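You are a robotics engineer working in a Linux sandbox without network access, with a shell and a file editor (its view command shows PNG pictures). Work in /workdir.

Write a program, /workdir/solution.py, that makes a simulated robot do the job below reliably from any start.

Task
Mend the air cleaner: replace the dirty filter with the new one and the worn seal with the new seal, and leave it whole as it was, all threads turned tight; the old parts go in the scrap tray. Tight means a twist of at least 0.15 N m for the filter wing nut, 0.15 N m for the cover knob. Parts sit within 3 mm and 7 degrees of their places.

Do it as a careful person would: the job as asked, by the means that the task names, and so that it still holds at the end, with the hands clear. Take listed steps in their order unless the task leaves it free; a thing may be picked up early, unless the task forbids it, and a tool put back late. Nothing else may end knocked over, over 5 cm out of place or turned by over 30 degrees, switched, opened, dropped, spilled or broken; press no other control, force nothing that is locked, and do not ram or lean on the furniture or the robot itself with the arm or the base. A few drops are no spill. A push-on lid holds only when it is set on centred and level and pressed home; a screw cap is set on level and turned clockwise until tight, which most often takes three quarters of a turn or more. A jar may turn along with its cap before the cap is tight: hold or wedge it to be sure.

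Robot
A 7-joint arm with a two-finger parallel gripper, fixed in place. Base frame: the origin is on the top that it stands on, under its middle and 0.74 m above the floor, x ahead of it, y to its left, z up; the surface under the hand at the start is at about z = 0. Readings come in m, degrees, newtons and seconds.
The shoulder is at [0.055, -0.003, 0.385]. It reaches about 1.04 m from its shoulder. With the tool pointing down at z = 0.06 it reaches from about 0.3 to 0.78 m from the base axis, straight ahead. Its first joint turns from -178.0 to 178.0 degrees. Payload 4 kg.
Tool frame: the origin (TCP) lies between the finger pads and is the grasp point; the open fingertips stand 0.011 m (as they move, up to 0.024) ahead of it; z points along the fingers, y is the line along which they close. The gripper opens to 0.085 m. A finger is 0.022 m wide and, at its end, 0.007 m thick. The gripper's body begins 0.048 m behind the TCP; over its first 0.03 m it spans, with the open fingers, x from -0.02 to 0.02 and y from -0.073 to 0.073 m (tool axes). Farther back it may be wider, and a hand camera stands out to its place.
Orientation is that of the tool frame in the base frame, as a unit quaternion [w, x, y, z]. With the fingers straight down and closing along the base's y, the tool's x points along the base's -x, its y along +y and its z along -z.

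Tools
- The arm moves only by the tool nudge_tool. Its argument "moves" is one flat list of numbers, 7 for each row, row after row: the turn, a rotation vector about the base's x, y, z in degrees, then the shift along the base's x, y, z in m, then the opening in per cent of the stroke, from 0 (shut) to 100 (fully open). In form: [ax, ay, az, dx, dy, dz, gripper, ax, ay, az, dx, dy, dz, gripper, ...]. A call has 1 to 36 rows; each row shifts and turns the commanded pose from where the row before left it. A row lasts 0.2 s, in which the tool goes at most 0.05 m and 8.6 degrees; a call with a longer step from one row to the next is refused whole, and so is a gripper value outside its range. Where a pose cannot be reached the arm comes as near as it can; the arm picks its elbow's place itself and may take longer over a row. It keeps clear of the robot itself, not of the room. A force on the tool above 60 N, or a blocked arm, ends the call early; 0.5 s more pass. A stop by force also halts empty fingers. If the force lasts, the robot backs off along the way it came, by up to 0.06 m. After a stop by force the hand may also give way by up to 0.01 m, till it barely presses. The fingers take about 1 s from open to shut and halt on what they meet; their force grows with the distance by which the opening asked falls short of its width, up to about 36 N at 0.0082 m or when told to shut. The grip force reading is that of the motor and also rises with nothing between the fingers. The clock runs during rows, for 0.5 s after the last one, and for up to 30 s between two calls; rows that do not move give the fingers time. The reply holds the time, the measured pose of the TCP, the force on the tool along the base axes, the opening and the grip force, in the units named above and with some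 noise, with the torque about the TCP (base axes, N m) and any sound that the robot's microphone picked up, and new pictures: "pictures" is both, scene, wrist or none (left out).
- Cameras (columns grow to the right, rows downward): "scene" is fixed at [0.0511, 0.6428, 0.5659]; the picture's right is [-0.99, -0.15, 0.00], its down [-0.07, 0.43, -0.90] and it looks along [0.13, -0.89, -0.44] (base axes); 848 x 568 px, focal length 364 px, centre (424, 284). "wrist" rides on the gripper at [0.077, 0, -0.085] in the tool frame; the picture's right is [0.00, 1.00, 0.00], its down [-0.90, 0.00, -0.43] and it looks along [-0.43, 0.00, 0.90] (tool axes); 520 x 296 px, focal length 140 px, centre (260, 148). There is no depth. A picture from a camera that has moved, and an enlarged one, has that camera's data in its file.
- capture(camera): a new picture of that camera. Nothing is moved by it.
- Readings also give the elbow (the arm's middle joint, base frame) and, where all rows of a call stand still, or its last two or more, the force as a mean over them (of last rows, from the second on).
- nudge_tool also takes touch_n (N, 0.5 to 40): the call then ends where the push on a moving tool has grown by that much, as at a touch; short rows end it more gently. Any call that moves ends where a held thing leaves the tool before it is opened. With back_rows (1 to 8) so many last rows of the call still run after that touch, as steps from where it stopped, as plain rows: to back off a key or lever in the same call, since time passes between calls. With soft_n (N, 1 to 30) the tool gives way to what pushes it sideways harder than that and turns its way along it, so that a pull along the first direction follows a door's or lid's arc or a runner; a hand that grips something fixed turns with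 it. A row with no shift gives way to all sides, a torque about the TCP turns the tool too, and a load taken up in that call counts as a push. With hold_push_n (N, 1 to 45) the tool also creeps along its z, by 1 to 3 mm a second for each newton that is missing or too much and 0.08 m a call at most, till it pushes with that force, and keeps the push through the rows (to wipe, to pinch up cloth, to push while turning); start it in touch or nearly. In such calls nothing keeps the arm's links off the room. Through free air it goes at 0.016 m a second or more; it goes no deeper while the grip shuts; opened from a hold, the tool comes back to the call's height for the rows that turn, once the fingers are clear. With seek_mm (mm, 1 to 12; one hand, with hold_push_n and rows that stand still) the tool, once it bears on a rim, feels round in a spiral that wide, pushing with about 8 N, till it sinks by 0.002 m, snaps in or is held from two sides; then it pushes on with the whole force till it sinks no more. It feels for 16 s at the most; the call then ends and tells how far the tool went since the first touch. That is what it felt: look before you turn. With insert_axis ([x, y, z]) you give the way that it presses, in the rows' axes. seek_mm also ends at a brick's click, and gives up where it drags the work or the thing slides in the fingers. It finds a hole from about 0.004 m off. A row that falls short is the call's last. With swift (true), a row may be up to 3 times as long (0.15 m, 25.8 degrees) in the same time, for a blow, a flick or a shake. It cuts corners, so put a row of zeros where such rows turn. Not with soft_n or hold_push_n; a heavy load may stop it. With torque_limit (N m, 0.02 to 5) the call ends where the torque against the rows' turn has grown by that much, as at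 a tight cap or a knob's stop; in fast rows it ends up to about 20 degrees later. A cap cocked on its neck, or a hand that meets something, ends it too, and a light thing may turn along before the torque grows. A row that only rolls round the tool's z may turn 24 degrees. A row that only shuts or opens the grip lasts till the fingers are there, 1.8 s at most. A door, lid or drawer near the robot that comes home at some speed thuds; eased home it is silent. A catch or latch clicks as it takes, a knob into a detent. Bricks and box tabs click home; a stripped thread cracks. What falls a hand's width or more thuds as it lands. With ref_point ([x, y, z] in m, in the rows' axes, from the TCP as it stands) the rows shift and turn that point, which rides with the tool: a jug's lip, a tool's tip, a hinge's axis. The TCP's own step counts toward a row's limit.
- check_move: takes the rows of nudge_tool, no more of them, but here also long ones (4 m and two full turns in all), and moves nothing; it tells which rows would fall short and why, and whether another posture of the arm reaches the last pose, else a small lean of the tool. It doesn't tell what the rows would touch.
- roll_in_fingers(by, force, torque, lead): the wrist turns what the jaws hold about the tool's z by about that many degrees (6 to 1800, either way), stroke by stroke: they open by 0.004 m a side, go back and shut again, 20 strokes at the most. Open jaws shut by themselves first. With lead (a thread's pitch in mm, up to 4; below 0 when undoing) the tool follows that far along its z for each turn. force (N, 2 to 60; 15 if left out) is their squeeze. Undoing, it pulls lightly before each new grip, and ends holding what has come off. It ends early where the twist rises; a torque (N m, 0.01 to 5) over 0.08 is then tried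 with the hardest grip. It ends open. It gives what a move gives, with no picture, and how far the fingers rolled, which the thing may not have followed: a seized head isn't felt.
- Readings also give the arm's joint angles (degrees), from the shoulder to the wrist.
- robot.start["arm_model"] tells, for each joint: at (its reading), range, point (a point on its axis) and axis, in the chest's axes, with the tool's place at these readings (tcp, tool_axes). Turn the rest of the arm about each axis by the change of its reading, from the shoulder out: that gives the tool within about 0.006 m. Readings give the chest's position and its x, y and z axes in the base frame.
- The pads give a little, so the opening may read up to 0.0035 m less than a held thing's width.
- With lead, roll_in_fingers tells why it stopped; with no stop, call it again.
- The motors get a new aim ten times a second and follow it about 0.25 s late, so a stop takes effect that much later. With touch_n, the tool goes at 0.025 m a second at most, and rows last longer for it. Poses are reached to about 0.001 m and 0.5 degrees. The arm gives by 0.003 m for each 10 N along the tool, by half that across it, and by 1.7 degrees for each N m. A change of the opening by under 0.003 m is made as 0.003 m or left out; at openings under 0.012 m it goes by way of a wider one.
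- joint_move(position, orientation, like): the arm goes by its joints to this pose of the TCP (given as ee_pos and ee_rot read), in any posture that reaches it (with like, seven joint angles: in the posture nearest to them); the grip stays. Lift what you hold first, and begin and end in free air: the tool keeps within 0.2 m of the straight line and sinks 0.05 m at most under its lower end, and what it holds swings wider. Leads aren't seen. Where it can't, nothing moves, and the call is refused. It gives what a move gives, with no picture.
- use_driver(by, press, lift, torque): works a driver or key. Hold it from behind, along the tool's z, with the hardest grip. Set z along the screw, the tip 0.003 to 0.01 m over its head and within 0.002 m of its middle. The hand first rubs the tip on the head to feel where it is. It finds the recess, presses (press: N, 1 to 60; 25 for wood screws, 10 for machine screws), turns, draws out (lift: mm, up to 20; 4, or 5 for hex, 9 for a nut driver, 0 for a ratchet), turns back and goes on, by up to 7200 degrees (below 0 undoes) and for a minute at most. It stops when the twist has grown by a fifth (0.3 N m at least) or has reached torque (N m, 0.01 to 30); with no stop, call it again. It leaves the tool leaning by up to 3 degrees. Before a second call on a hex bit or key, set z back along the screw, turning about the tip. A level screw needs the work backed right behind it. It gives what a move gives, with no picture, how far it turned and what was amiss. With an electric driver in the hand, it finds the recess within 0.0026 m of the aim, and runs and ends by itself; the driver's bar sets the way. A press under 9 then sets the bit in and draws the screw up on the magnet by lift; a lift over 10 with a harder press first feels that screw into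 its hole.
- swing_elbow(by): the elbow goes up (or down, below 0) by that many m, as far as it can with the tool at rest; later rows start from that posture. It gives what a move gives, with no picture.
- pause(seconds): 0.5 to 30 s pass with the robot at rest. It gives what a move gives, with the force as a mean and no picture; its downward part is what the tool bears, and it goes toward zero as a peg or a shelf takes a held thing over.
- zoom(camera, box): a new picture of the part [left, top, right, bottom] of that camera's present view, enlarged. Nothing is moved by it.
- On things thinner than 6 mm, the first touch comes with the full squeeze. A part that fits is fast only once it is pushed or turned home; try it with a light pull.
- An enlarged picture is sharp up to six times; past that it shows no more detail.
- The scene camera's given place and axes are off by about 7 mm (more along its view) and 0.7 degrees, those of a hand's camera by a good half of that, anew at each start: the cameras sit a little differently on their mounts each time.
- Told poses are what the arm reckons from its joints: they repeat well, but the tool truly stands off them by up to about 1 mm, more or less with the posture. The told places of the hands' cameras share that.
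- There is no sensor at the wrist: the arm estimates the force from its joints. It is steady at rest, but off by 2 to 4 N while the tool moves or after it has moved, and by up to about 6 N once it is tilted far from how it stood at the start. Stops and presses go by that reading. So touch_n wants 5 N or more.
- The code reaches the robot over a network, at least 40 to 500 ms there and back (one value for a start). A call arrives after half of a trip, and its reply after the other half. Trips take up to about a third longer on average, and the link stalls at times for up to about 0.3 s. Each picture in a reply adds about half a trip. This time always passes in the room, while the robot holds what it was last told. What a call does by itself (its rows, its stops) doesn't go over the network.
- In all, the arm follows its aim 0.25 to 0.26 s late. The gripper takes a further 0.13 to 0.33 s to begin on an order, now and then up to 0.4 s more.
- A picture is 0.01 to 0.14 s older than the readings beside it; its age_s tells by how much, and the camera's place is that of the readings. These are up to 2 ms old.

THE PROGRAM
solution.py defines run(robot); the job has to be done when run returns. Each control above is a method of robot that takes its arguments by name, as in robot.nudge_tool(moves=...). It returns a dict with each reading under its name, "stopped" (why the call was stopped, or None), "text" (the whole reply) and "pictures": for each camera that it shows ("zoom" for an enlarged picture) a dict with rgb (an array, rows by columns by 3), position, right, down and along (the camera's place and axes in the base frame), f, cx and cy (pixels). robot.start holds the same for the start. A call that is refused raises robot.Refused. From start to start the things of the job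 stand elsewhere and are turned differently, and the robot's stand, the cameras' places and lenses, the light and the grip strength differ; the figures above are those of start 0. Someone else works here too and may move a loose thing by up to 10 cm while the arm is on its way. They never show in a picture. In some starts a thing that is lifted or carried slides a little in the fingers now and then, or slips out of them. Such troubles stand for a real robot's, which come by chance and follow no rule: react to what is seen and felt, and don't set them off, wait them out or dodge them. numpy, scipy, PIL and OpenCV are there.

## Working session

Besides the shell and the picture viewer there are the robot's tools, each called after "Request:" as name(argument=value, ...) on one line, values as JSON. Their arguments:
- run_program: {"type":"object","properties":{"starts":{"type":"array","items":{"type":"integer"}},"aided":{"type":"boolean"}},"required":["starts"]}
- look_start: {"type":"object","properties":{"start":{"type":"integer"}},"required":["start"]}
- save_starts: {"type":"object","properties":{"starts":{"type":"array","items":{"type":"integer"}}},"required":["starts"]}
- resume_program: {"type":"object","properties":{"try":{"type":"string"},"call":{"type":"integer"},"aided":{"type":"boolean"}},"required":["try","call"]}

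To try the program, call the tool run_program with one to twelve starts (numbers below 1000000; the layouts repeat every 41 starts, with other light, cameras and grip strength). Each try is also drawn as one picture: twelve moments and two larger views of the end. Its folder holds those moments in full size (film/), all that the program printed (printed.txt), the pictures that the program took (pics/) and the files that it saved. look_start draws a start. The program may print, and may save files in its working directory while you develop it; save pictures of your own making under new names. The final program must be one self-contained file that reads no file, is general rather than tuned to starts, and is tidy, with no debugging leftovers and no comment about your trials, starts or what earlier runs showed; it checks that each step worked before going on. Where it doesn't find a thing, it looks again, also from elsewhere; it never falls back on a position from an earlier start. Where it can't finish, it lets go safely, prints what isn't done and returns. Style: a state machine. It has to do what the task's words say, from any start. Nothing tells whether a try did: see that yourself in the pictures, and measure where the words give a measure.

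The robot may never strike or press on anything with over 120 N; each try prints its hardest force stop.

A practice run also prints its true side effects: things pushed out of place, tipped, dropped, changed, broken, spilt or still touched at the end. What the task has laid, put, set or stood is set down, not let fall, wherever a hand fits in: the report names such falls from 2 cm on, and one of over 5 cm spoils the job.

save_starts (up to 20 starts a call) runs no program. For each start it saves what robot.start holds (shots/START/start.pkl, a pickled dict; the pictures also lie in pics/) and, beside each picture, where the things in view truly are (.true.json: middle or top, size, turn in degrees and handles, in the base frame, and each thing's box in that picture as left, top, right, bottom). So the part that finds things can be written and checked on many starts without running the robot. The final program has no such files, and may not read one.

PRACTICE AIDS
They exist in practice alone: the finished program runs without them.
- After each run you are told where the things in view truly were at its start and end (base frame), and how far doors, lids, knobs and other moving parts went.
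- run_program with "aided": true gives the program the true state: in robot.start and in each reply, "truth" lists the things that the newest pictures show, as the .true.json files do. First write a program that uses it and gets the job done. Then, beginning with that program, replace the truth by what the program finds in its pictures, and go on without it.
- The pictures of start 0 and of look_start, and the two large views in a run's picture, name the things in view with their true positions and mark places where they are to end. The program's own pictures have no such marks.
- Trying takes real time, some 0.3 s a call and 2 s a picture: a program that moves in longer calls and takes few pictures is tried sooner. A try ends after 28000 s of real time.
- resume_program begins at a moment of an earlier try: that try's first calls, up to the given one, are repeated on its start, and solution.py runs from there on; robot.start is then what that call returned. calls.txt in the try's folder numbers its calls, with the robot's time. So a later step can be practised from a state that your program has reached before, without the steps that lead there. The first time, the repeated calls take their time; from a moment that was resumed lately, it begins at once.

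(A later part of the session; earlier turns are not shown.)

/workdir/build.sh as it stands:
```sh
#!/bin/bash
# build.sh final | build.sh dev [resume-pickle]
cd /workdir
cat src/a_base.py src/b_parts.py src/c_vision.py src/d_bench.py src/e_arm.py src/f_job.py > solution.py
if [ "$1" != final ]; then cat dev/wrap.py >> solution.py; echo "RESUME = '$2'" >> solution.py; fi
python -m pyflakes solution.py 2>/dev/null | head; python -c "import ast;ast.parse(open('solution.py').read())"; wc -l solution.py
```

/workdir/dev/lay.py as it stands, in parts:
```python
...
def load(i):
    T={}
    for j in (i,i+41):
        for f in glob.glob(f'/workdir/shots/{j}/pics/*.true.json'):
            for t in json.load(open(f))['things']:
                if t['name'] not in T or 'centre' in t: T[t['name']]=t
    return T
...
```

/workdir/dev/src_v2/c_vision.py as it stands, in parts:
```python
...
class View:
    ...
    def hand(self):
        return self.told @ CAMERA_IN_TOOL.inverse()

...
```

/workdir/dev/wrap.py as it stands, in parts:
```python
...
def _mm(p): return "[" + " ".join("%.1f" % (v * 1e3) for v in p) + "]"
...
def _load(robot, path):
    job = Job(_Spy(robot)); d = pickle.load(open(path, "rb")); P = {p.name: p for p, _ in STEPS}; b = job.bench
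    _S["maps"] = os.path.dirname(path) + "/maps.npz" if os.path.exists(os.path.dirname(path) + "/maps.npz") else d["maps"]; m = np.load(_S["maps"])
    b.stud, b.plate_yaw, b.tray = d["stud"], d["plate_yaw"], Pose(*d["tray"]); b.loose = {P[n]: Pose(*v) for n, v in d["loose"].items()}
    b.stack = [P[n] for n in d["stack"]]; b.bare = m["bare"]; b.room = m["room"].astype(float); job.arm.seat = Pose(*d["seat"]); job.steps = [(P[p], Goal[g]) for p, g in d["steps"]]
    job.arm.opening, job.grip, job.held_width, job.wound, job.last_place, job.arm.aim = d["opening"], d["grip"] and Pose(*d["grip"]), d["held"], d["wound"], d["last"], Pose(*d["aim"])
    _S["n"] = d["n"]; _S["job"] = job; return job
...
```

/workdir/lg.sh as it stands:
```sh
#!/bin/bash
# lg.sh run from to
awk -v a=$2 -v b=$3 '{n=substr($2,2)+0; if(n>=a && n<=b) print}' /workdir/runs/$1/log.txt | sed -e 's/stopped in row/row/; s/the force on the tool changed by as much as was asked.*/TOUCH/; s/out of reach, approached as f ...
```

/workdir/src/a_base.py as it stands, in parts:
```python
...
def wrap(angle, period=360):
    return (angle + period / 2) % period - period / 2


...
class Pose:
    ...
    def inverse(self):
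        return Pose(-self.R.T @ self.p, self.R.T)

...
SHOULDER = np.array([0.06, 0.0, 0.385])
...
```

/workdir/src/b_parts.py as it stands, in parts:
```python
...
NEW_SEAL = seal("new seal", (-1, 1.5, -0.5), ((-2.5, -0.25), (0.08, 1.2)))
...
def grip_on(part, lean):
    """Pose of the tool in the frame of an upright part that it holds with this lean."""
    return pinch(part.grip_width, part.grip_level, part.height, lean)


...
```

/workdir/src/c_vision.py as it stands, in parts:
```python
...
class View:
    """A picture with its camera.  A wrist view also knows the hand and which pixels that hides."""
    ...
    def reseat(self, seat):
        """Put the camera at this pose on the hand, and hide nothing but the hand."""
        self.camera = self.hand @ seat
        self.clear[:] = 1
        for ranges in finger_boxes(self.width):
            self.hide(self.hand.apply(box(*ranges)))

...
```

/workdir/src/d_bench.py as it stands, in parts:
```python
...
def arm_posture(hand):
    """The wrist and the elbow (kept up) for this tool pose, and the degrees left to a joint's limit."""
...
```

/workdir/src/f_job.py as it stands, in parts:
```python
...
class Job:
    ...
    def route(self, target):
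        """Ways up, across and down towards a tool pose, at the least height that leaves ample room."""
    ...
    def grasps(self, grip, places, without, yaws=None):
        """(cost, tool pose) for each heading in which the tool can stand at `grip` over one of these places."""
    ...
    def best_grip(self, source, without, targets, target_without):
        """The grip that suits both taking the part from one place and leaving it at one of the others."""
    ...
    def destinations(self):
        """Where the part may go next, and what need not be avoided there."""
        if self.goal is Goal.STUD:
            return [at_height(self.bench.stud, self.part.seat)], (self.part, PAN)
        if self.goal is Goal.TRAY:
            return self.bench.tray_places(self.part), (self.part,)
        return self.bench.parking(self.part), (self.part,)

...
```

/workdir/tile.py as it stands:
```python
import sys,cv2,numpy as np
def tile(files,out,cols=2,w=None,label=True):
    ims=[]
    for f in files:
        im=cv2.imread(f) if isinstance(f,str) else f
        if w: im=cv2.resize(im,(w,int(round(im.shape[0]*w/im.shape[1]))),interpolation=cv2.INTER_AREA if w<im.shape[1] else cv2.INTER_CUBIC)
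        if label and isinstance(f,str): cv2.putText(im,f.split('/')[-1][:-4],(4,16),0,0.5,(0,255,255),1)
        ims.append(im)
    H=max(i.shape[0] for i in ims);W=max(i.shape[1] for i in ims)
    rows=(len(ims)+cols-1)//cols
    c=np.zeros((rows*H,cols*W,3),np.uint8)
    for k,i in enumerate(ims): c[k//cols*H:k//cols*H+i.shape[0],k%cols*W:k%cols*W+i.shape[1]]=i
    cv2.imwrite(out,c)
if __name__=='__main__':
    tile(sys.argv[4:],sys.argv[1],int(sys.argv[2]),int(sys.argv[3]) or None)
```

```bash
cd /workdir && ./lg.sh 040_start0 256 345 | grep -vE " n [0-9]+ \[|truth" | cut -c1-175 | awk 'NR<6 || (NR>24 && NR<30) || NR>62' | head -40; echo; ./lg.sh 040_start31 240 312 | grep -vE "check row|STATE choose" | cut -c1-150 | awk 'NR>6' | head -62
```

```text
 561.8 #257 . swing 0 {'by': 0.3} [411.7 -108.8 201.8] yaw 88.8 lean 30.1 F [-0.4, 0.8, -2.4] T -0.2 w 45.1 ff 14 j -10 -21 56 139 oor 
 565.6 #259 M held worn seal d[-0.2 -0.1 0.0] pitch 0.0 sure 0.75 TRUE [0.1 0.1 0.2] tilt 0
 569.7 #261 n 9 {'tn': 6} [411.9 -108.6 34.2] yaw 88.8 lean 30.1 F [-1.5, 0.4, -1.7] T -0.18 w 45.1 ff 14 j -12 -23 35 148 
 572.0 #262 n 8 {'tn': 5} [412.0 -108.7 30.2] yaw 88.8 lean 30.1 F [-0.6, 0.4, -0.3] T 0.09 w 45.1 ff 14 j -12 -23 35 148 
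 575.2 #264 STATE check worn seal cpu 13
 598.2 #286 . check row 19, 20, 21, 22, 23, 24, 25, 26, 27, 28, 29, 30, 31 (row 19: joint 4 at its end (1 is at the shoulder); short by 0.031 m and 5.0 degrees; no clear 
 598.2 #287 . check row 15, 16, 17, 18, 19, 20, 21, 22, 23, 24, 25, 26, 27, 28, 29, 30, 31 (row 15: joint 4 at its end (1 is at the shoulder); short by 0.005 m and 3.0 de
 598.2 #287 SETBACK pick_up Setback no pose of the hand reaches the place
 598.2 #288 STATE recover new seal cpu 16
 601.2 #289 STATE choose new seal cpu 16
 674.5 #335 M spot new seal [580.1 -159.9] 1.00 [620.4 70.1] 0.22 [721.0 -180.0] 0.13 TRUE [0.579, -0.159, 0.005]
 674.5 #336 P [519.5 -138.3 183.2] rel -0 lean 0 cost 0.00
 678.9 #338 M fallen new seal mid [579.6 -159.8 5.0] tilt 0 sure 0.73 levels [0.0] TRUE [-0.6 0.8 0.0] tilt 0
 678.9 #338 STATE choose new seal cpu 20
 678.9 #338 STATE pick_up new seal cpu 20
 680.7 #340 P [575.3 -158.4 26.4] rel 0 lean 30 cost 0.00
 687.9 #344 M new seal [579.3 -159.4 0.0] d[-0.4 0.4] yaw -7 sure 0.74 TRUE [-0.3 0.4 0.0] tilt 0

 552.2 #244 P [107.5 597.7 56.4] rel 0 lean 30 cost 0.00
 556.7 #245 n 3 [102.9 538.0 186.2] yaw 85.4 lean 0.2 F [1.3, 1.3, -1.4] T 0.27 w 66.6 ff 0 j -7 6 52 -5 
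 558.9 #246 n 7 [107.1 598.1 186.6] yaw 85.7 lean 30.0 F [1.5, -1.5, -0.8] T 0.53 w 66.6 ff 0 j -2 10 5 -9 
 560.4 #247 n 3 [107.7 597.8 185.2] yaw 85.2 lean 30.0 F [-0.2, -1.1, -0.8] T 0.4 w 66.6 ff 0 j -1 10 4 -10 
 564.0 #248 n 14 [107.4 598.1 72.4] yaw 85.2 lean 30.0 F [0.3, -2.6, 0.9] T 0.38 w 66.6 ff 0 j 2 9 -10 -10 
 566.1 #249 n 6 {'tn': 6} [107.7 597.6 56.2] yaw 85.2 lean 30.0 F [0.0, -2.1, -1.8] T 0.49 w 66.6 ff 0 j 2 9 -12 -10 
 568.2 #250 n 1 [108.0 597.6 56.7] yaw 85.2 lean 30.1 F [3.4, -0.5, 0.4] T 0.43 w 45.4 ff 14 j 3 8 -12 -10 
 570.8 #251 n 9 {'tn': 40} [106.8 597.3 66.1] yaw 85.2 lean 29.8 F [0.9, -4.2, -7.6] T 0.37 w 45.4 ff 13 j 2 9 -10 -10 
 577.1 #252 n 27 {'tn': 10} [107.6 597.5 191.6] yaw 85.2 lean 29.9 F [2.4, -0.4, -2.2] T 0.26 w 45.4 ff 14 j -1 9 5 -9 
 577.1 #253 M held worn seal d[-0.5 -0.4 0.0] pitch 0.0 sure 0.61 TRUE [-1.5 0.1 0.6] tilt 2
 577.1 #253 STATE set_down worn seal cpu 13
 577.1 #254 P [201.8 720.7 250.0] rel 0 lean 15 cost 0.50
 579.4 #255 n 3 [106.9 597.8 197.1] yaw 85.2 lean 29.9 F [2.7, 0.3, 0.3] T 0.28 w 45.4 ff 14 j -1 9 6 -9 
 582.5 #256 n 11 [202.1 720.4 250.0] yaw 78.6 lean 15.1 F [0.2, -1.0, -1.4] T 0.07 w 45.4 ff 13 j -6 6 61 -2 
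 582.5 #257 M tray [222.0 814.0 0.0] yaw 90 score 0.94
 582.5 #258 P [222.7 835.4 30.6] rel 15 lean 30 cost 1.67
 586.3 #259 n 6 [200.9 655.4 232.6] yaw 77.8 lean 0.0 F [3.3, -0.1, 0.2] T 0.14 w 45.4 ff 13 j -6 5 79 -2 
 588.1 #260 n 5 [217.6 668.5 214.7] yaw 94.9 lean 0.4 F [-1.0, -1.3, -0.1] T 0.3 w 45.4 ff 14 j -8 7 80 15 
 591.2 #261 n 11 [222.7 835.0 197.0] yaw 94.2 lean 30.2 F [1.9, -3.4, 0.2] T 0.42 w 45.4 ff 13 j -13 4 49 18 
 595.0 #262 n 15 [222.7 835.4 71.2] yaw 94.2 lean 30.2 F [1.2, -1.2, -2.1] T 0.46 w 45.4 ff 13 j -14 4 38 20 
 595.0 #263 M held worn seal d[-0.3 0.0 1.0] pitch 6.9 sure 0.86 TRUE [-1.4 1.0 1.1] tilt 2
 597.7 #264 n 5 [221.8 836.6 61.8] yaw 94.0 lean 23.4 F [2.8, -0.5, -1.3] T 0.42 w 45.4 ff 14 j -11 4 62 19 
 598.9 #265 n 3 [221.8 836.6 62.1] yaw 94.0 lean 23.4 F [2.9, -0.4, -1.4] T 0.43 w 45.4 ff 14 j -11 4 62 19 oor 
 598.9 #265 SETBACK set_down Setback oorr as the arm can
 598.9 #266 truth [0.222, 0.838, 0.04] 5 [0.033, 0.046] stud [0.1079 0.6023 0. ]
 598.9 #266 STATE recover worn seal cpu 14
 604.2 #267 n 16 [221.5 834.8 193.3] yaw 93.8 lean 23.9 F [1.7, -1.1, -0.1] T 0.45 w 45.4 ff 14 j 2 -9 73 18 
 604.2 #267 STATE set_down worn seal cpu 14
 604.2 #268 P [203.6 718.8 250.0] rel 0 lean 15 cost 0.50
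 607.1 #269 n 3 [221.5 834.7 195.7] yaw 93.8 lean 23.9 F [1.4, -1.0, -1.7] T 0.35 w 45.4 ff 13 j 6 -12 73 17 
 610.0 #270 n 10 [215.8 689.8 214.3] yaw 94.5 lean 0.0 F [1.9, -0.5, -0.1] T 0.41 w 45.4 ff 13 j 35 -32 90 24 
 611.9 #271 n 5 [201.8 664.9 232.5] yaw 78.2 lean 0.3 F [1.3, -0.9, -1.6] T 0.34 w 45.4 ff 14 j 37 -32 85 12 
 613.7 #272 n 5 [204.3 718.9 249.8] yaw 78.6 lean 15.3 F [2.3, -1.9, -0.3] T 0.41 w 45.4 ff 12 j 38 -36 65 16 
 615.4 #273 . swing 0 {'by': 0.3} [204.9 719.1 250.5] yaw 78.6 lean 15.2 F [1.8, -2.3, -0.7] T 0.17 w 45.4 ff 13 j 21 -20 62 9 oor 
 616.9 #274 n 3 [203.6 718.6 250.0] yaw 78.6 lean 15.4 F [1.9, -1.5, 0.0] T 0.24 w 45.4 ff 13 j 21 -20 62 9 
 616.9 #275 M tray [220.0 816.0 0.0] yaw 90 score 0.93
 616.9 #281 SETBACK set_down Setback no pose of the hand reaches the place
 616.9 #282 truth [0.204, 0.717, 0.228] 13 [0.217, 0.238] stud [0.1079 0.6023 0. ]
 616.9 #282 STATE recover worn seal cpu 15
 616.9 #282 STATE set_down worn seal cpu 15
 616.9 #283 P [201.8 720.7 250.0] rel 0 lean 15 cost 0.50
 623.2 #284 n 3 [202.3 720.9 250.1] yaw 78.9 lean 15.3 F [1.8, -1.3, -0.6] T 0.3 w 45.4 ff 13 j 21 -20 62 9 
 623.2 #285 M tray [222.0 814.0 0.0] yaw 90 score 0.93
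 623.2 #286 P [222.2 838.4 32.0] rel 0 lean 23 cost 7.03
 628.0 #287 n 9 [222.0 836.1 195.3] yaw 78.9 lean 23.3 F [1.4, -1.9, -0.2] T 0.56 w 45.4 ff 13 j 21 -21 73 0 
 631.9 #288 n 15 [221.5 838.8 72.1] yaw 78.9 lean 23.1 F [1.3, -2.4, -0.7] T 0.39 w 45.4 ff 13 j 56 -59 62 5 
 633.4 #289 n 3 [222.3 838.6 72.0] yaw 78.9 lean 23.1 F [0.7, -2.2, -0.4] T 0.34 w 45.4 ff 14 j 56 -59 62 5 
 633.4 #290 M held worn seal d[-0.1 0.1 -0.0] pitch -0.0 sure 0.77 TRUE [1.0 1.7 -0.7] tilt 5
 635.4 #291 n 3 [222.3 838.5 62.0] yaw 78.9 lean 23.1 F [0.2, 0.2, 0.1] T 0.19 w 45.4 ff 13 j 56 -58 61 4 
 638.3 #292 n 9 {'tn': 6} [222.8 838.2 36.2] yaw 78.9 lean 23.1 F [1.1, -1.6, 0.1] T 0.33 w 45.4 ff 13 j 56 -57 61 1 
 640.7 #293 n 8 {'tn': 5} [223.0 838.3 31.2] yaw 78.8 lean 23.3 F [4.2, -1.5, 2.7] T 0.34 w 45.4 ff 14 j 56 -56 61 1 
 642.4 #294 n 1 [222.4 837.8 30.0] yaw 79.3 lean 23.1 F [1.8, -0.7, 0.1] T 0.35 w 60.2 ff 0 j 56 -56 61 1 
 644.2 #295 n 5 [223.3 838.2 88.7] yaw 79.3 lean 23.0 F [1.7, -1.7, -1.4] T 0.3 w 60.2 ff 0 j 55 -58 63 5 
 644.2 #295 STATE check worn seal cpu 17
 644.2 #296 M worn seal [223.0 839.9 4.0] d[1.0 0.4] yaw -9 sure 0.77 TRUE [-0.0 0.1 -0.0] tilt 0
 644.2 #296 STATE pick_up new seal cpu 17
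 646.2 #297 n 1 [223.1 838.2 88.6] yaw 79.3 lean 23.0 F [3.0, -1.5, -1.5] T 0.33 w 70.7 ff 0 j 55 -58 63 5 
 646.2 #298 P [173.6 250.6 26.4] rel 91 lean 30 cost 0.52
 649.4 #299 n 5 [222.8 837.1 183.9] yaw 79.3 lean 23.3 F [2.0, -0.5, -0.7] T 0.6 w 70.7 ff 0 j 55 -55 73 1 
 652.4 #300 n 11 [312.9 537.4 184.4] yaw 65.0 lean 0.1 F [2.0, 0.7, -0.1] T 0.22 w 70.7 ff 0 j 54 -47 71 30 
 656.7 #301 n 17 [349.6 352.0 184.5] yaw 170.9 lean 0.0 F [0.6, 0.0, -0.7] T -0.03 w 71.0 ff 0 j 32 -27 46 145 
 659.2 #302 n 8 [174.0 250.9 184.7] yaw 156.8 lean 30.0 F [1.7, 0.4, -2.0] T 0.27 w 71.0 ff 0 j 21 -47 50 165 
```

```bash
cd /workdir && ./lg.sh 040_start8 389 850 | grep -E "SETBACK|truth|STATE (rescue|lay|lift|unscrew|withdraw)|fallen|held|spot" | cut -c1-170 | head -60
```

```text
 777.4 #396 M held wing nut d[0.0 0.3 -0.0] pitch -0.0 sure 0.67 TRUE [7.2 0.7 -2.1] tilt 59
 800.7 #404 SETBACK fit Setback the wing nut does not go on
 800.7 #405 truth [0.227, 0.589, 0.137] 59 [0.114, 0.16] stud [0.2341 0.5872 0. ]
 802.6 #406 STATE lay_aside wing nut cpu 17
 826.2 #420 M spot wing nut [215.0 347.5] 1.97 [307.5 140.0] 0.42 [-20.0 590.0] 0.36 TRUE [0.215, 0.348, 0.009]
 830.3 #423 M fallen wing nut mid [214.2 347.5 0.0] tilt 5 sure 0.78 levels [0.0] TRUE [0.8 0.5 9.0] tilt 0
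 832.3 #424 STATE rescue wing nut cpu 19
 851.3 #434 STATE lay_aside wing nut cpu 19
 878.0 #449 M spot wing nut [220.0 362.5] 1.95 [292.5 125.0] 0.59 [317.5 150.0] 0.51 TRUE [0.22, 0.362, 0.009]
 883.3 #453 M fallen wing nut mid [220.0 361.8 8.5] tilt 0 sure 0.66 levels [0.0] TRUE [0.0 0.2 0.5] tilt 0
 897.1 #463 M held wing nut d[-0.3 0.1 0.0] pitch 0.0 sure 0.87 TRUE [0.5 -0.2 0.2] tilt 0
 909.9 #471 M held wing nut d[-4.7 0.1 8.2] pitch -0.0 sure 0.67 TRUE [0.3 -0.0 0.4] tilt 0
 932.3 #478 SETBACK fit Setback the wing nut does not go on
 932.3 #479 truth [0.225, 0.59, 0.136] 68 [0.112, 0.159] stud [0.2339 0.5872 0. ]
 945.1 #486 M held wing nut d[-15.4 -0.0 21.6] pitch 0.0 sure 0.52 TRUE [9.5 -0.2 -8.7] tilt 68
 966.1 #493 n 1 [233.7 586.7 113.9] yaw 163.4 lean 0.1 F [-1.8, -0.7, 3.3] T -0.12 w 7.5 ff 25 j -32 33 59 69 row 1: the held thing left the tool; the commanded pose is n
 966.8 #494 SETBACK fit Setback the fingers missed the wing nut
 966.8 #495 truth [0.032, 0.594, 0.007] 131 [-0.006, 0.02] stud [0.2334 0.587 0. ]
 970.4 #497 STATE unscrew wing nut cpu 21
 976.3 #502 SETBACK unscrew Setback the wing nut is not to be seen on the cleaner
 976.3 #503 truth [0.032, 0.594, 0.007] 131 [-0.006, 0.02] stud [0.2342 0.5871 0. ]
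 979.2 #509 M fallen wing nut mid [228.7 590.0 118.5] tilt 25 sure 0.00 levels [88.0] TRUE [-196.7 4.0 -111.5] tilt 131
 984.2 #512 M spot wing nut [34.2 594.6] 1.98 [476.7 342.1] 0.40 [149.2 772.1] 0.23 TRUE [0.032, 0.594, 0.007]
 986.9 #515 M fallen wing nut mid [31.8 594.3 0.7] tilt 128 sure 0.69 levels [0.0] TRUE [0.2 -0.3 6.3] tilt 131
 986.9 #515 STATE rescue wing nut cpu 23
1016.2 #529 STATE lay_aside wing nut cpu 24
1063.1 #549 M spot wing nut [227.5 362.5] 1.87 [-20.0 590.0] 0.39 [460.0 320.0] 0.33 TRUE [0.232, 0.364, 0.007]
1068.6 #553 M fallen wing nut mid [230.2 363.8 12.1] tilt 103 sure 0.47 levels [0.0] TRUE [1.8 0.2 -5.1] tilt 131
1068.6 #553 STATE rescue wing nut cpu 25
1084.1 #561 n 13 {'tn': 10} [230.8 363.5 45.3] yaw 8.0 lean -0.2 F [-0.7, 0.8, 0.0] T -0.09 w 0.0 ff 10 j -6 16 16 -72 row 8: the held thing left the tool; the commanded 
1084.1 #561 SETBACK rescue Setback row 8: the held thing left the tool; the commanded pose is now the measured one
1084.1 #562 truth [0.233, 0.366, 0.007] 131 [-0.006, 0.02] stud [0.2342 0.5871 0. ]
1090.9 #567 M spot wing nut [229.0 364.7] 1.91 [-11.0 599.7] 0.41 [461.5 319.7] 0.29 TRUE [0.233, 0.366, 0.007]
1095.1 #570 M fallen wing nut mid [229.1 363.2 -13.5] tilt 24 sure 0.52 levels [0.0] TRUE [3.9 2.8 20.5] tilt 131
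1095.1 #570 STATE rescue wing nut cpu 27
1097.2 #571 SETBACK rescue Setback no pose of the hand reaches the place
1097.2 #572 truth [0.233, 0.366, 0.007] 131 [-0.006, 0.02] stud [0.2342 0.5871 0. ]
1102.5 #576 M spot wing nut [228.8 364.2] 1.88 [-11.2 599.2] 0.37 [471.3 329.2] 0.34 TRUE [0.233, 0.366, 0.007]
1108.0 #580 M fallen wing nut mid [230.4 365.7 10.7] tilt 86 sure 0.47 levels [0.0] TRUE [2.6 0.3 -3.7] tilt 131
1108.0 #580 STATE rescue wing nut cpu 28
1125.3 #588 STATE lay_aside wing nut cpu 28
1160.8 #605 M spot wing nut [240.0 357.5] 1.91 [-20.0 590.0] 0.43 [460.0 320.0] 0.28 TRUE [0.242, 0.358, 0.007]
1164.9 #608 M fallen wing nut mid [239.2 358.0 9.7] tilt 87 sure 0.46 levels [0.0] TRUE [2.8 -0.0 -2.7] tilt 131
1164.9 #608 STATE rescue wing nut cpu 29
1182.8 #617 STATE lay_aside wing nut cpu 30
1218.6 #634 M spot wing nut [240.0 360.0] 1.93 [307.5 140.0] 0.45 [-20.0 590.0] 0.40 TRUE [0.243, 0.36, 0.007]
1222.8 #637 M fallen wing nut mid [241.7 359.9 10.7] tilt 102 sure 0.46 levels [0.0] TRUE [1.3 0.1 -3.7] tilt 131
1222.8 #637 STATE rescue wing nut cpu 31
1239.7 #645 STATE lay_aside wing nut cpu 31
1277.2 #663 M spot wing nut [235.0 357.5] 1.93 [-20.0 590.0] 0.44 [460.0 320.0] 0.28 TRUE [0.238, 0.358, 0.007]
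1281.3 #666 M fallen wing nut mid [236.4 358.7 8.8] tilt 103 sure 0.51 levels [0.0] TRUE [1.6 -0.7 -1.8] tilt 131
1281.3 #666 STATE rescue wing nut cpu 33
1298.3 #674 STATE lay_aside wing nut cpu 33
1335.9 #692 M spot wing nut [235.0 360.0] 1.95 [-20.0 590.0] 0.42 [460.0 320.0] 0.30 TRUE [0.237, 0.359, 0.007]
1340.0 #695 M fallen wing nut mid [235.4 359.6 11.3] tilt 87 sure 0.49 levels [0.0] TRUE [1.6 -0.6 -4.3] tilt 131
1340.0 #695 STATE rescue wing nut cpu 35
1356.9 #703 STATE lay_aside wing nut cpu 35
1394.0 #721 M spot wing nut [237.5 357.5] 1.92 [300.0 132.5] 0.59 [325.0 157.5] 0.45 TRUE [0.24, 0.357, 0.007]
1398.3 #724 M fallen wing nut mid [238.9 357.2 13.7] tilt 102 sure 0.52 levels [0.0] TRUE [1.1 -0.2 -6.7] tilt 131
1398.3 #724 STATE rescue wing nut cpu 37
```

```bash
cd /workdir && ./lg.sh 040_start8 515 547 | grep -v "STATE choose" | cut -c1-130; R=runs/040_start8; python tile.py view/a.jpg 4 400 $R/m0363_*.jpg $R/m0396_*.jpg $R/m0423_*.jpg $R/m0515_*.jpg $R/m0553_*.jpg $R/m0570_*.jpg $R/m0608_*.jpg $R/m0463_*.jpg
```

```text
 986.9 #515 M fallen wing nut mid [31.8 594.3 0.7] tilt 128 sure 0.69 levels [0.0] TRUE [0.2 -0.3 6.3] tilt 131
 986.9 #515 STATE rescue wing nut cpu 23
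 989.1 #516 n 1 [40.1 507.4 186.3] yaw 92.6 lean 15.0 F [-0.8, 0.2, 0.5] T -0.05 w 61.5 ff 0 j -14 20 24 -18 
 989.1 #517 P [28.6 593.2 26.2] rel 106 lean -15 cost 10.72
 991.2 #518 n 6 [40.8 507.3 346.5] yaw 92.5 lean 15.0 F [-1.6, 1.5, -0.6] T -0.23 w 61.5 ff 0 j -23 12 50 -9 
 992.8 #519 n 5 [17.5 475.9 346.4] yaw 95.2 lean -0.1 F [-1.4, -0.7, -0.7] T 0.02 w 61.5 ff 0 j -23 11 70 -9 
 996.6 #520 n 16 [-11.8 522.1 346.1] yaw -163.3 lean -0.1 F [-0.2, -1.6, 0.1] T 0.08 w 61.5 ff 0 j -47 28 79 77 
 999.0 #521 n 5 [30.0 593.7 346.1] yaw -160.4 lean -15.0 F [-2.2, 0.3, -1.3] T -0.19 w 61.5 ff 0 j -39 41 84 80 
1001.7 #522 n 7 [28.9 593.6 186.8] yaw -160.5 lean -15.0 F [-1.1, 0.5, 0.3] T -0.13 w 61.5 ff 0 j -34 47 65 70 
1005.3 #523 n 15 [28.7 593.9 63.7] yaw -160.5 lean -15.0 F [-1.6, -0.7, 0.5] T 0.05 w 61.5 ff 0 j -29 53 53 63 
1006.5 #524 n 3 [28.6 593.9 63.9] yaw -160.5 lean -15.0 F [-1.2, -0.9, 0.4] T 0.08 w 61.5 ff 0 j -29 53 53 63 
1007.8 #525 n 4 [28.1 593.7 54.0] yaw -160.4 lean -15.0 F [-2.2, -0.6, 0.0] T 0.05 w 61.5 ff 0 j -28 54 53 62 
1009.0 #526 n 3 [29.3 593.2 53.0] yaw -160.5 lean -15.0 F [-1.3, 0.8, -0.1] T -0.02 w 61.5 ff 0 j -28 54 52 62 
1011.2 #527 n 8 {'tn': 6} [29.4 593.3 26.0] yaw -160.5 lean -15.0 F [-1.2, -1.5, 0.9] T 0.05 w 61.5 ff 0 j -27 55 50 61 
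1013.1 #528 n 1 [29.4 593.4 26.2] yaw -160.5 lean -15.0 F [-1.4, -1.6, 1.0] T 0.05 w 40.0 ff 25 j -27 55 50 61 
1016.2 #529 n 13 {'tn': 10} [29.3 593.0 56.1] yaw -160.5 lean -15.0 F [-0.2, 1.3, 0.9] T -0.19 w 40.0 ff 25 j -28 54 53 62 
1016.2 #529 STATE lay_aside wing nut cpu 24
1016.2 #530 P [194.7 297.8 211.9] rel 0 lean 0 cost 0.00
1021.5 #531 n 18 [29.6 592.6 371.1] yaw -160.5 lean -15.0 F [-0.9, -0.2, 1.3] T -0.05 w 40.0 ff 24 j -37 40 87 83 
1023.7 #532 n 8 [68.9 492.9 371.9] yaw -172.2 lean -0.1 F [-1.6, 0.7, -0.7] T 0.07 w 40.0 ff 25 j -46 24 79 79 
1028.9 #533 n 23 [195.6 297.7 370.8] yaw 66.2 lean -0.1 F [-1.0, 0.1, 1.1] T -0.08 w 40.0 ff 25 j -22 2 66 -2 
1031.7 #534 n 11 [195.5 298.0 210.2] yaw 66.3 lean -0.1 F [0.6, 0.9, -0.8] T 0.06 w 40.0 ff 25 j -19 12 35 -12 
1032.9 #535 n 3 [194.2 298.0 213.0] yaw 65.8 lean 0.0 F [-1.1, 0.7, -1.6] T -0.1 w 40.0 ff 25 j -19 12 36 -12 
1032.9 #537 P [197.4 363.8 32.5] rel -78 lean 55 cost 1.41
1037.3 #538 n 17 [44.3 387.3 212.6] yaw -22.6 lean 0.0 F [1.4, -0.2, -0.7] T -0.01 w 40.0 ff 24 j -9 6 40 -121 
1040.5 #539 n 13 [197.0 363.5 213.1] yaw -9.3 lean 55.2 F [-1.0, 0.2, -1.8] T 0.01 w 40.0 ff 25 j 8 50 62 -154 
1044.6 #540 n 17 [197.6 363.5 68.0] yaw -9.3 lean 55.2 F [-1.4, 0.9, -0.6] T 0.03 w 40.0 ff 25 j 2 59 55 -172 
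1050.4 #541 n 26 {'tn': 6} [197.0 363.5 22.2] yaw -9.2 lean 55.2 F [-2.1, 1.0, 2.4] T 0.09 w 40.0 ff 25 j 3 60 53 -174 
1051.8 #542 n 1 [197.0 363.4 21.2] yaw -9.2 lean 55.1 F [-2.9, 1.8, -1.0] T -0.07 w 60.9 ff 0 j 3 60 53 -174 
1054.7 #543 n 11 [197.6 363.1 185.8] yaw -9.3 lean 55.0 F [-2.0, -0.1, -2.0] T -0.07 w 60.9 ff 0 j 5 53 61 -159 
1054.7 #543 STATE find wing nut cpu 24
1054.7 #544 P [194.7 297.8 320.0] rel 0 lean 0 cost 0.00
1057.7 #545 n 10 [44.9 387.7 231.5] yaw -22.8 lean 0.2 F [0.8, -0.2, 0.0] T -0.06 w 60.9 ff 0 j -18 11 44 -126 
1061.0 #546 n 14 [194.4 297.1 320.5] yaw 65.7 lean 0.2 F [-2.0, -0.7, 0.1] T -0.11 w 60.9 ff 0 j -42 9 57 -10 
1061.9 #547 . swing 0 {'by': 0.3} [194.4 297.1 320.4] yaw 65.6 lean 0.1 F [-1.9, -0.6, 0.0] T -0.08 w 60.9 ff 0 j -42 9 57 -10 oor
```

View /workdir/view/a.jpg

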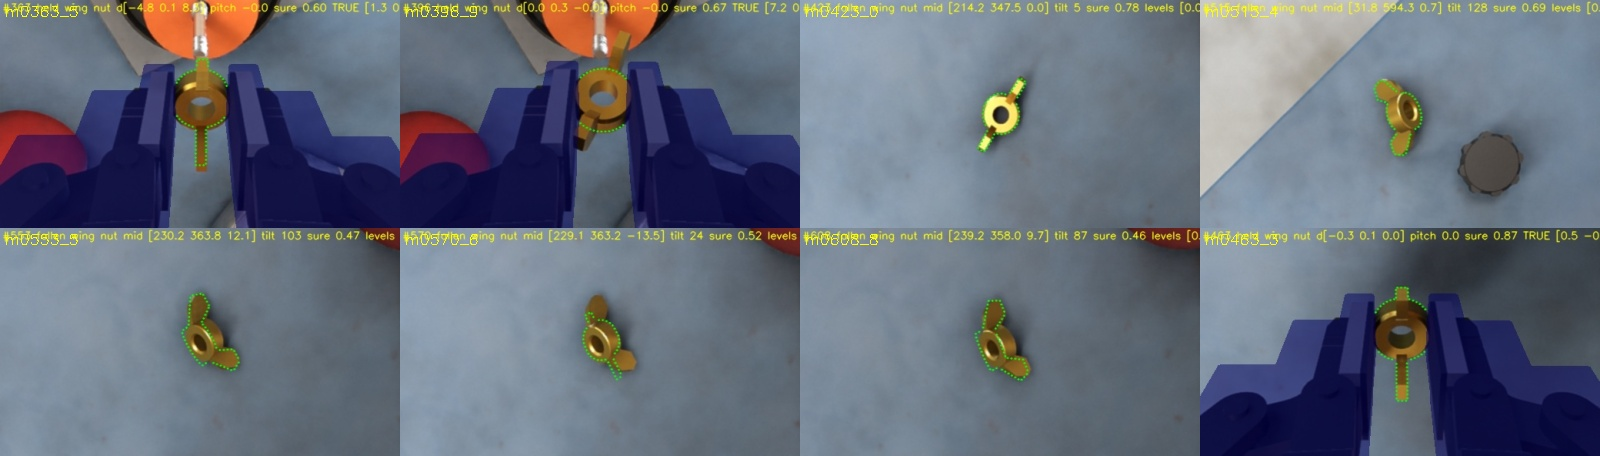

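```bash
cd /workdir && ./build.sh dev >/dev/null && cat > dev/off.py <<'EOF'
import sys, os, types, pickle, numpy as np
os.chdir("/tmp"); sys.path.insert(0, "/workdir")
import importlib.util
src = "".join(open("/workdir/src/%s.py" % n).read() for n in ("a_base", "b_parts", "c_vision", "d_bench", "e_arm", "f_job")) + open("/workdir/dev/wrap.py").read()
S = types.ModuleType("S"); sys.modules["S"] = S; exec(compile(src, "S", "exec"), S.__dict__)
def job_at(run, n, start=2):
    class R:
        Refused = type("Refused", (Exception,), {})
        start = pickle.load(open("/workdir/shots/2/start.pkl", "rb"))
    return S._load(R(), f"/workdir/runs/{run}/state_{n}.pkl")
def view_of(d):
    v = S.View(dict(rgb=d["rgb"].astype(np.float32), f=d["focal"], cx=d["centre"][0], cy=d["centre"][1], right=d["camera"][1][:, 0], down=d["camera"][1][:, 1], along=d["camera"][1][:, 2], position=d["camera"][0]))
    v.rgb = d["rgb"].astype(np.float32); v.hand, v.width = S.Pose(*d["hand"]), d["width"]
    v.reseat(v.hand.inverse() @ S.Pose(*d["camera"]))
    if "clear" in d: v.clear = d["clear"].astype(np.float32)
    return v
PARTS = {p.name: p for p in [p for p, _ in S.STEPS] + [S.PAN]}
EOF
python - <<'EOF'
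import sys; sys.path.insert(0, "/workdir/dev")
from off import *
globals().update({k: v for k, v in vars(S).items() if not k.startswith("__")})
job = job_at("040_start0", 265); job.arm.reading = dict(job.arm.reading); job.arm.reading["joint angles"] = [0]*6+[148]
pose = job.bench.loose[NEW_SEAL]; print(pose.p)
for lean in NEW_SEAL.leans:
    o = sorted(job.grasps(grip_on(NEW_SEAL, lean), [pose.p], (NEW_SEAL,)), key=lambda o: o[0]); print(lean, [round(c, 1) for c, h in o[:3]], arm_posture(o[0][1])[2])
grip = job.best_grip(pose.p, (NEW_SEAL,), *job.destinations()); hand = sorted(job.grasps(grip, [pose.p], (NEW_SEAL,)), key=lambda o: o[0])[0][1]
for way in job.route(hand):
    print([(S._mm(way(s).p), round(np.linalg.norm(arm_posture(way(s))[0] - SHOULDER), 3)) for s in (0.5, 1)])
EOF
./lg.sh 040_start0 266 270 | cut -c1-260; ./lg.sh 040_start0 299 322 | grep -E " P |STATE| n [0-9]+ \{" | cut -c1-130
```

```text
[ 0.8594 -0.5124  0.    ]
30 [np.float64(80.5), np.float64(94.0), np.float64(94.7)] -36.13986103465179
40 [np.float64(19.7), np.float64(29.9), np.float64(31.9)] -11.290324321881307
50 [np.float64(107.3), np.float64(113.0), np.float64(115.2)] 7.798712342501113
58 [np.float64(22.4), np.float64(102.8), np.float64(111.7)] -10.707766487221026
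-30 [np.float64(140.6), np.float64(143.8), np.float64(225.7)] -51.192957058364726
[('[412.0 -108.3 137.0]', np.float64(0.437)), ('[412.0 -108.3 187.0]', np.float64(0.442))]
[('[453.7 -208.9 187.0]', np.float64(0.498)), ('[498.0 -313.8 187.0]', np.float64(0.55))]
[('[544.1 -337.5 187.0]', np.float64(0.601)), ('[590.9 -360.0 187.0]', np.float64(0.651))]
[('[726.7 -439.6 187.0]', np.float64(0.699)), ('[853.8 -508.8 187.0]', np.float64(0.745))]
[('[853.8 -508.8 187.0]', np.float64(0.745)), ('[853.8 -508.8 187.0]', np.float64(0.745))]
 576.8 #266 n 1 [412.0 -108.7 87.0] yaw 88.8 lean 30.1 F [-0.9, -0.5, -3.8] T -0.08 w 71.6 ff 0 j -11 -23 41 145 
 576.8 #267 . check row 24, 25, 26, 27, 28, 29, 30, 31 (row 24: joint 4 at its end (1 is at the shoulder); short by 0.014 m and 1.0 degrees; no clear posture reaches the 
 576.8 #268 . check row 24, 25, 26, 27, 28, 29, 30, 31 (row 24: joint 4 at its end (1 is at the shoulder); short by 0.041 m and 6.0 degrees; no clear posture reaches the 
 576.8 #269 . check row 24, 25, 26, 27, 28, 29, 30, 31 (row 24: joint 4 at its end (1 is at the shoulder); short by 0.044 m and 6.0 degrees; no clear posture reaches the 
 576.8 #270 . check row 22, 23, 24, 25, 26, 27, 28, 29, 30, 31 (row 22: joint 4 at its end (1 is at the shoulder); short by 0.014 m and 1.0 degrees; no clear posture reac
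 576.8 #270 SETBACK pick_up Setback no pose of the hand reaches the place
 608.1 #300 STATE recover new seal cpu 17
 611.0 #301 STATE choose new seal cpu 17
 611.0 #301 STATE find new seal cpu 17
 611.0 #302 P [736.0 -426.9 320.0] rel -0 lean 30 cost 1.00
 614.5 #306 P [770.9 -450.5 183.0] rel -0 lean 30 cost 1.00
 618.3 #309 STATE choose new seal cpu 18
 618.3 #309 STATE pick_up new seal cpu 18
 620.1 #310 STATE rescue new seal cpu 18
 622.0 #312 P [855.5 -506.4 25.2] rel 0 lean 45 cost 9.87
 633.8 #317 n 7 {'tn': 6} [853.9 -505.3 25.6] yaw -32.7 lean 45.2 F [-0.5, -1.4, 0.7] T 0.14 w 68.9 ff 0 j 35 -35 33 0 
 638.8 #319 n 13 {'tn': 10} [855.7 -506.0 55.7] yaw -32.2 lean 45.2 F [-1.2, -1.7, -0.1] T 0.09 w 43.2 ff 6 j 57 -66 33 11 
 638.8 #319 STATE lay_aside new seal cpu 19
 638.8 #320 P [519.3 -138.4 209.6] rel -0 lean 0 cost 0.00
```

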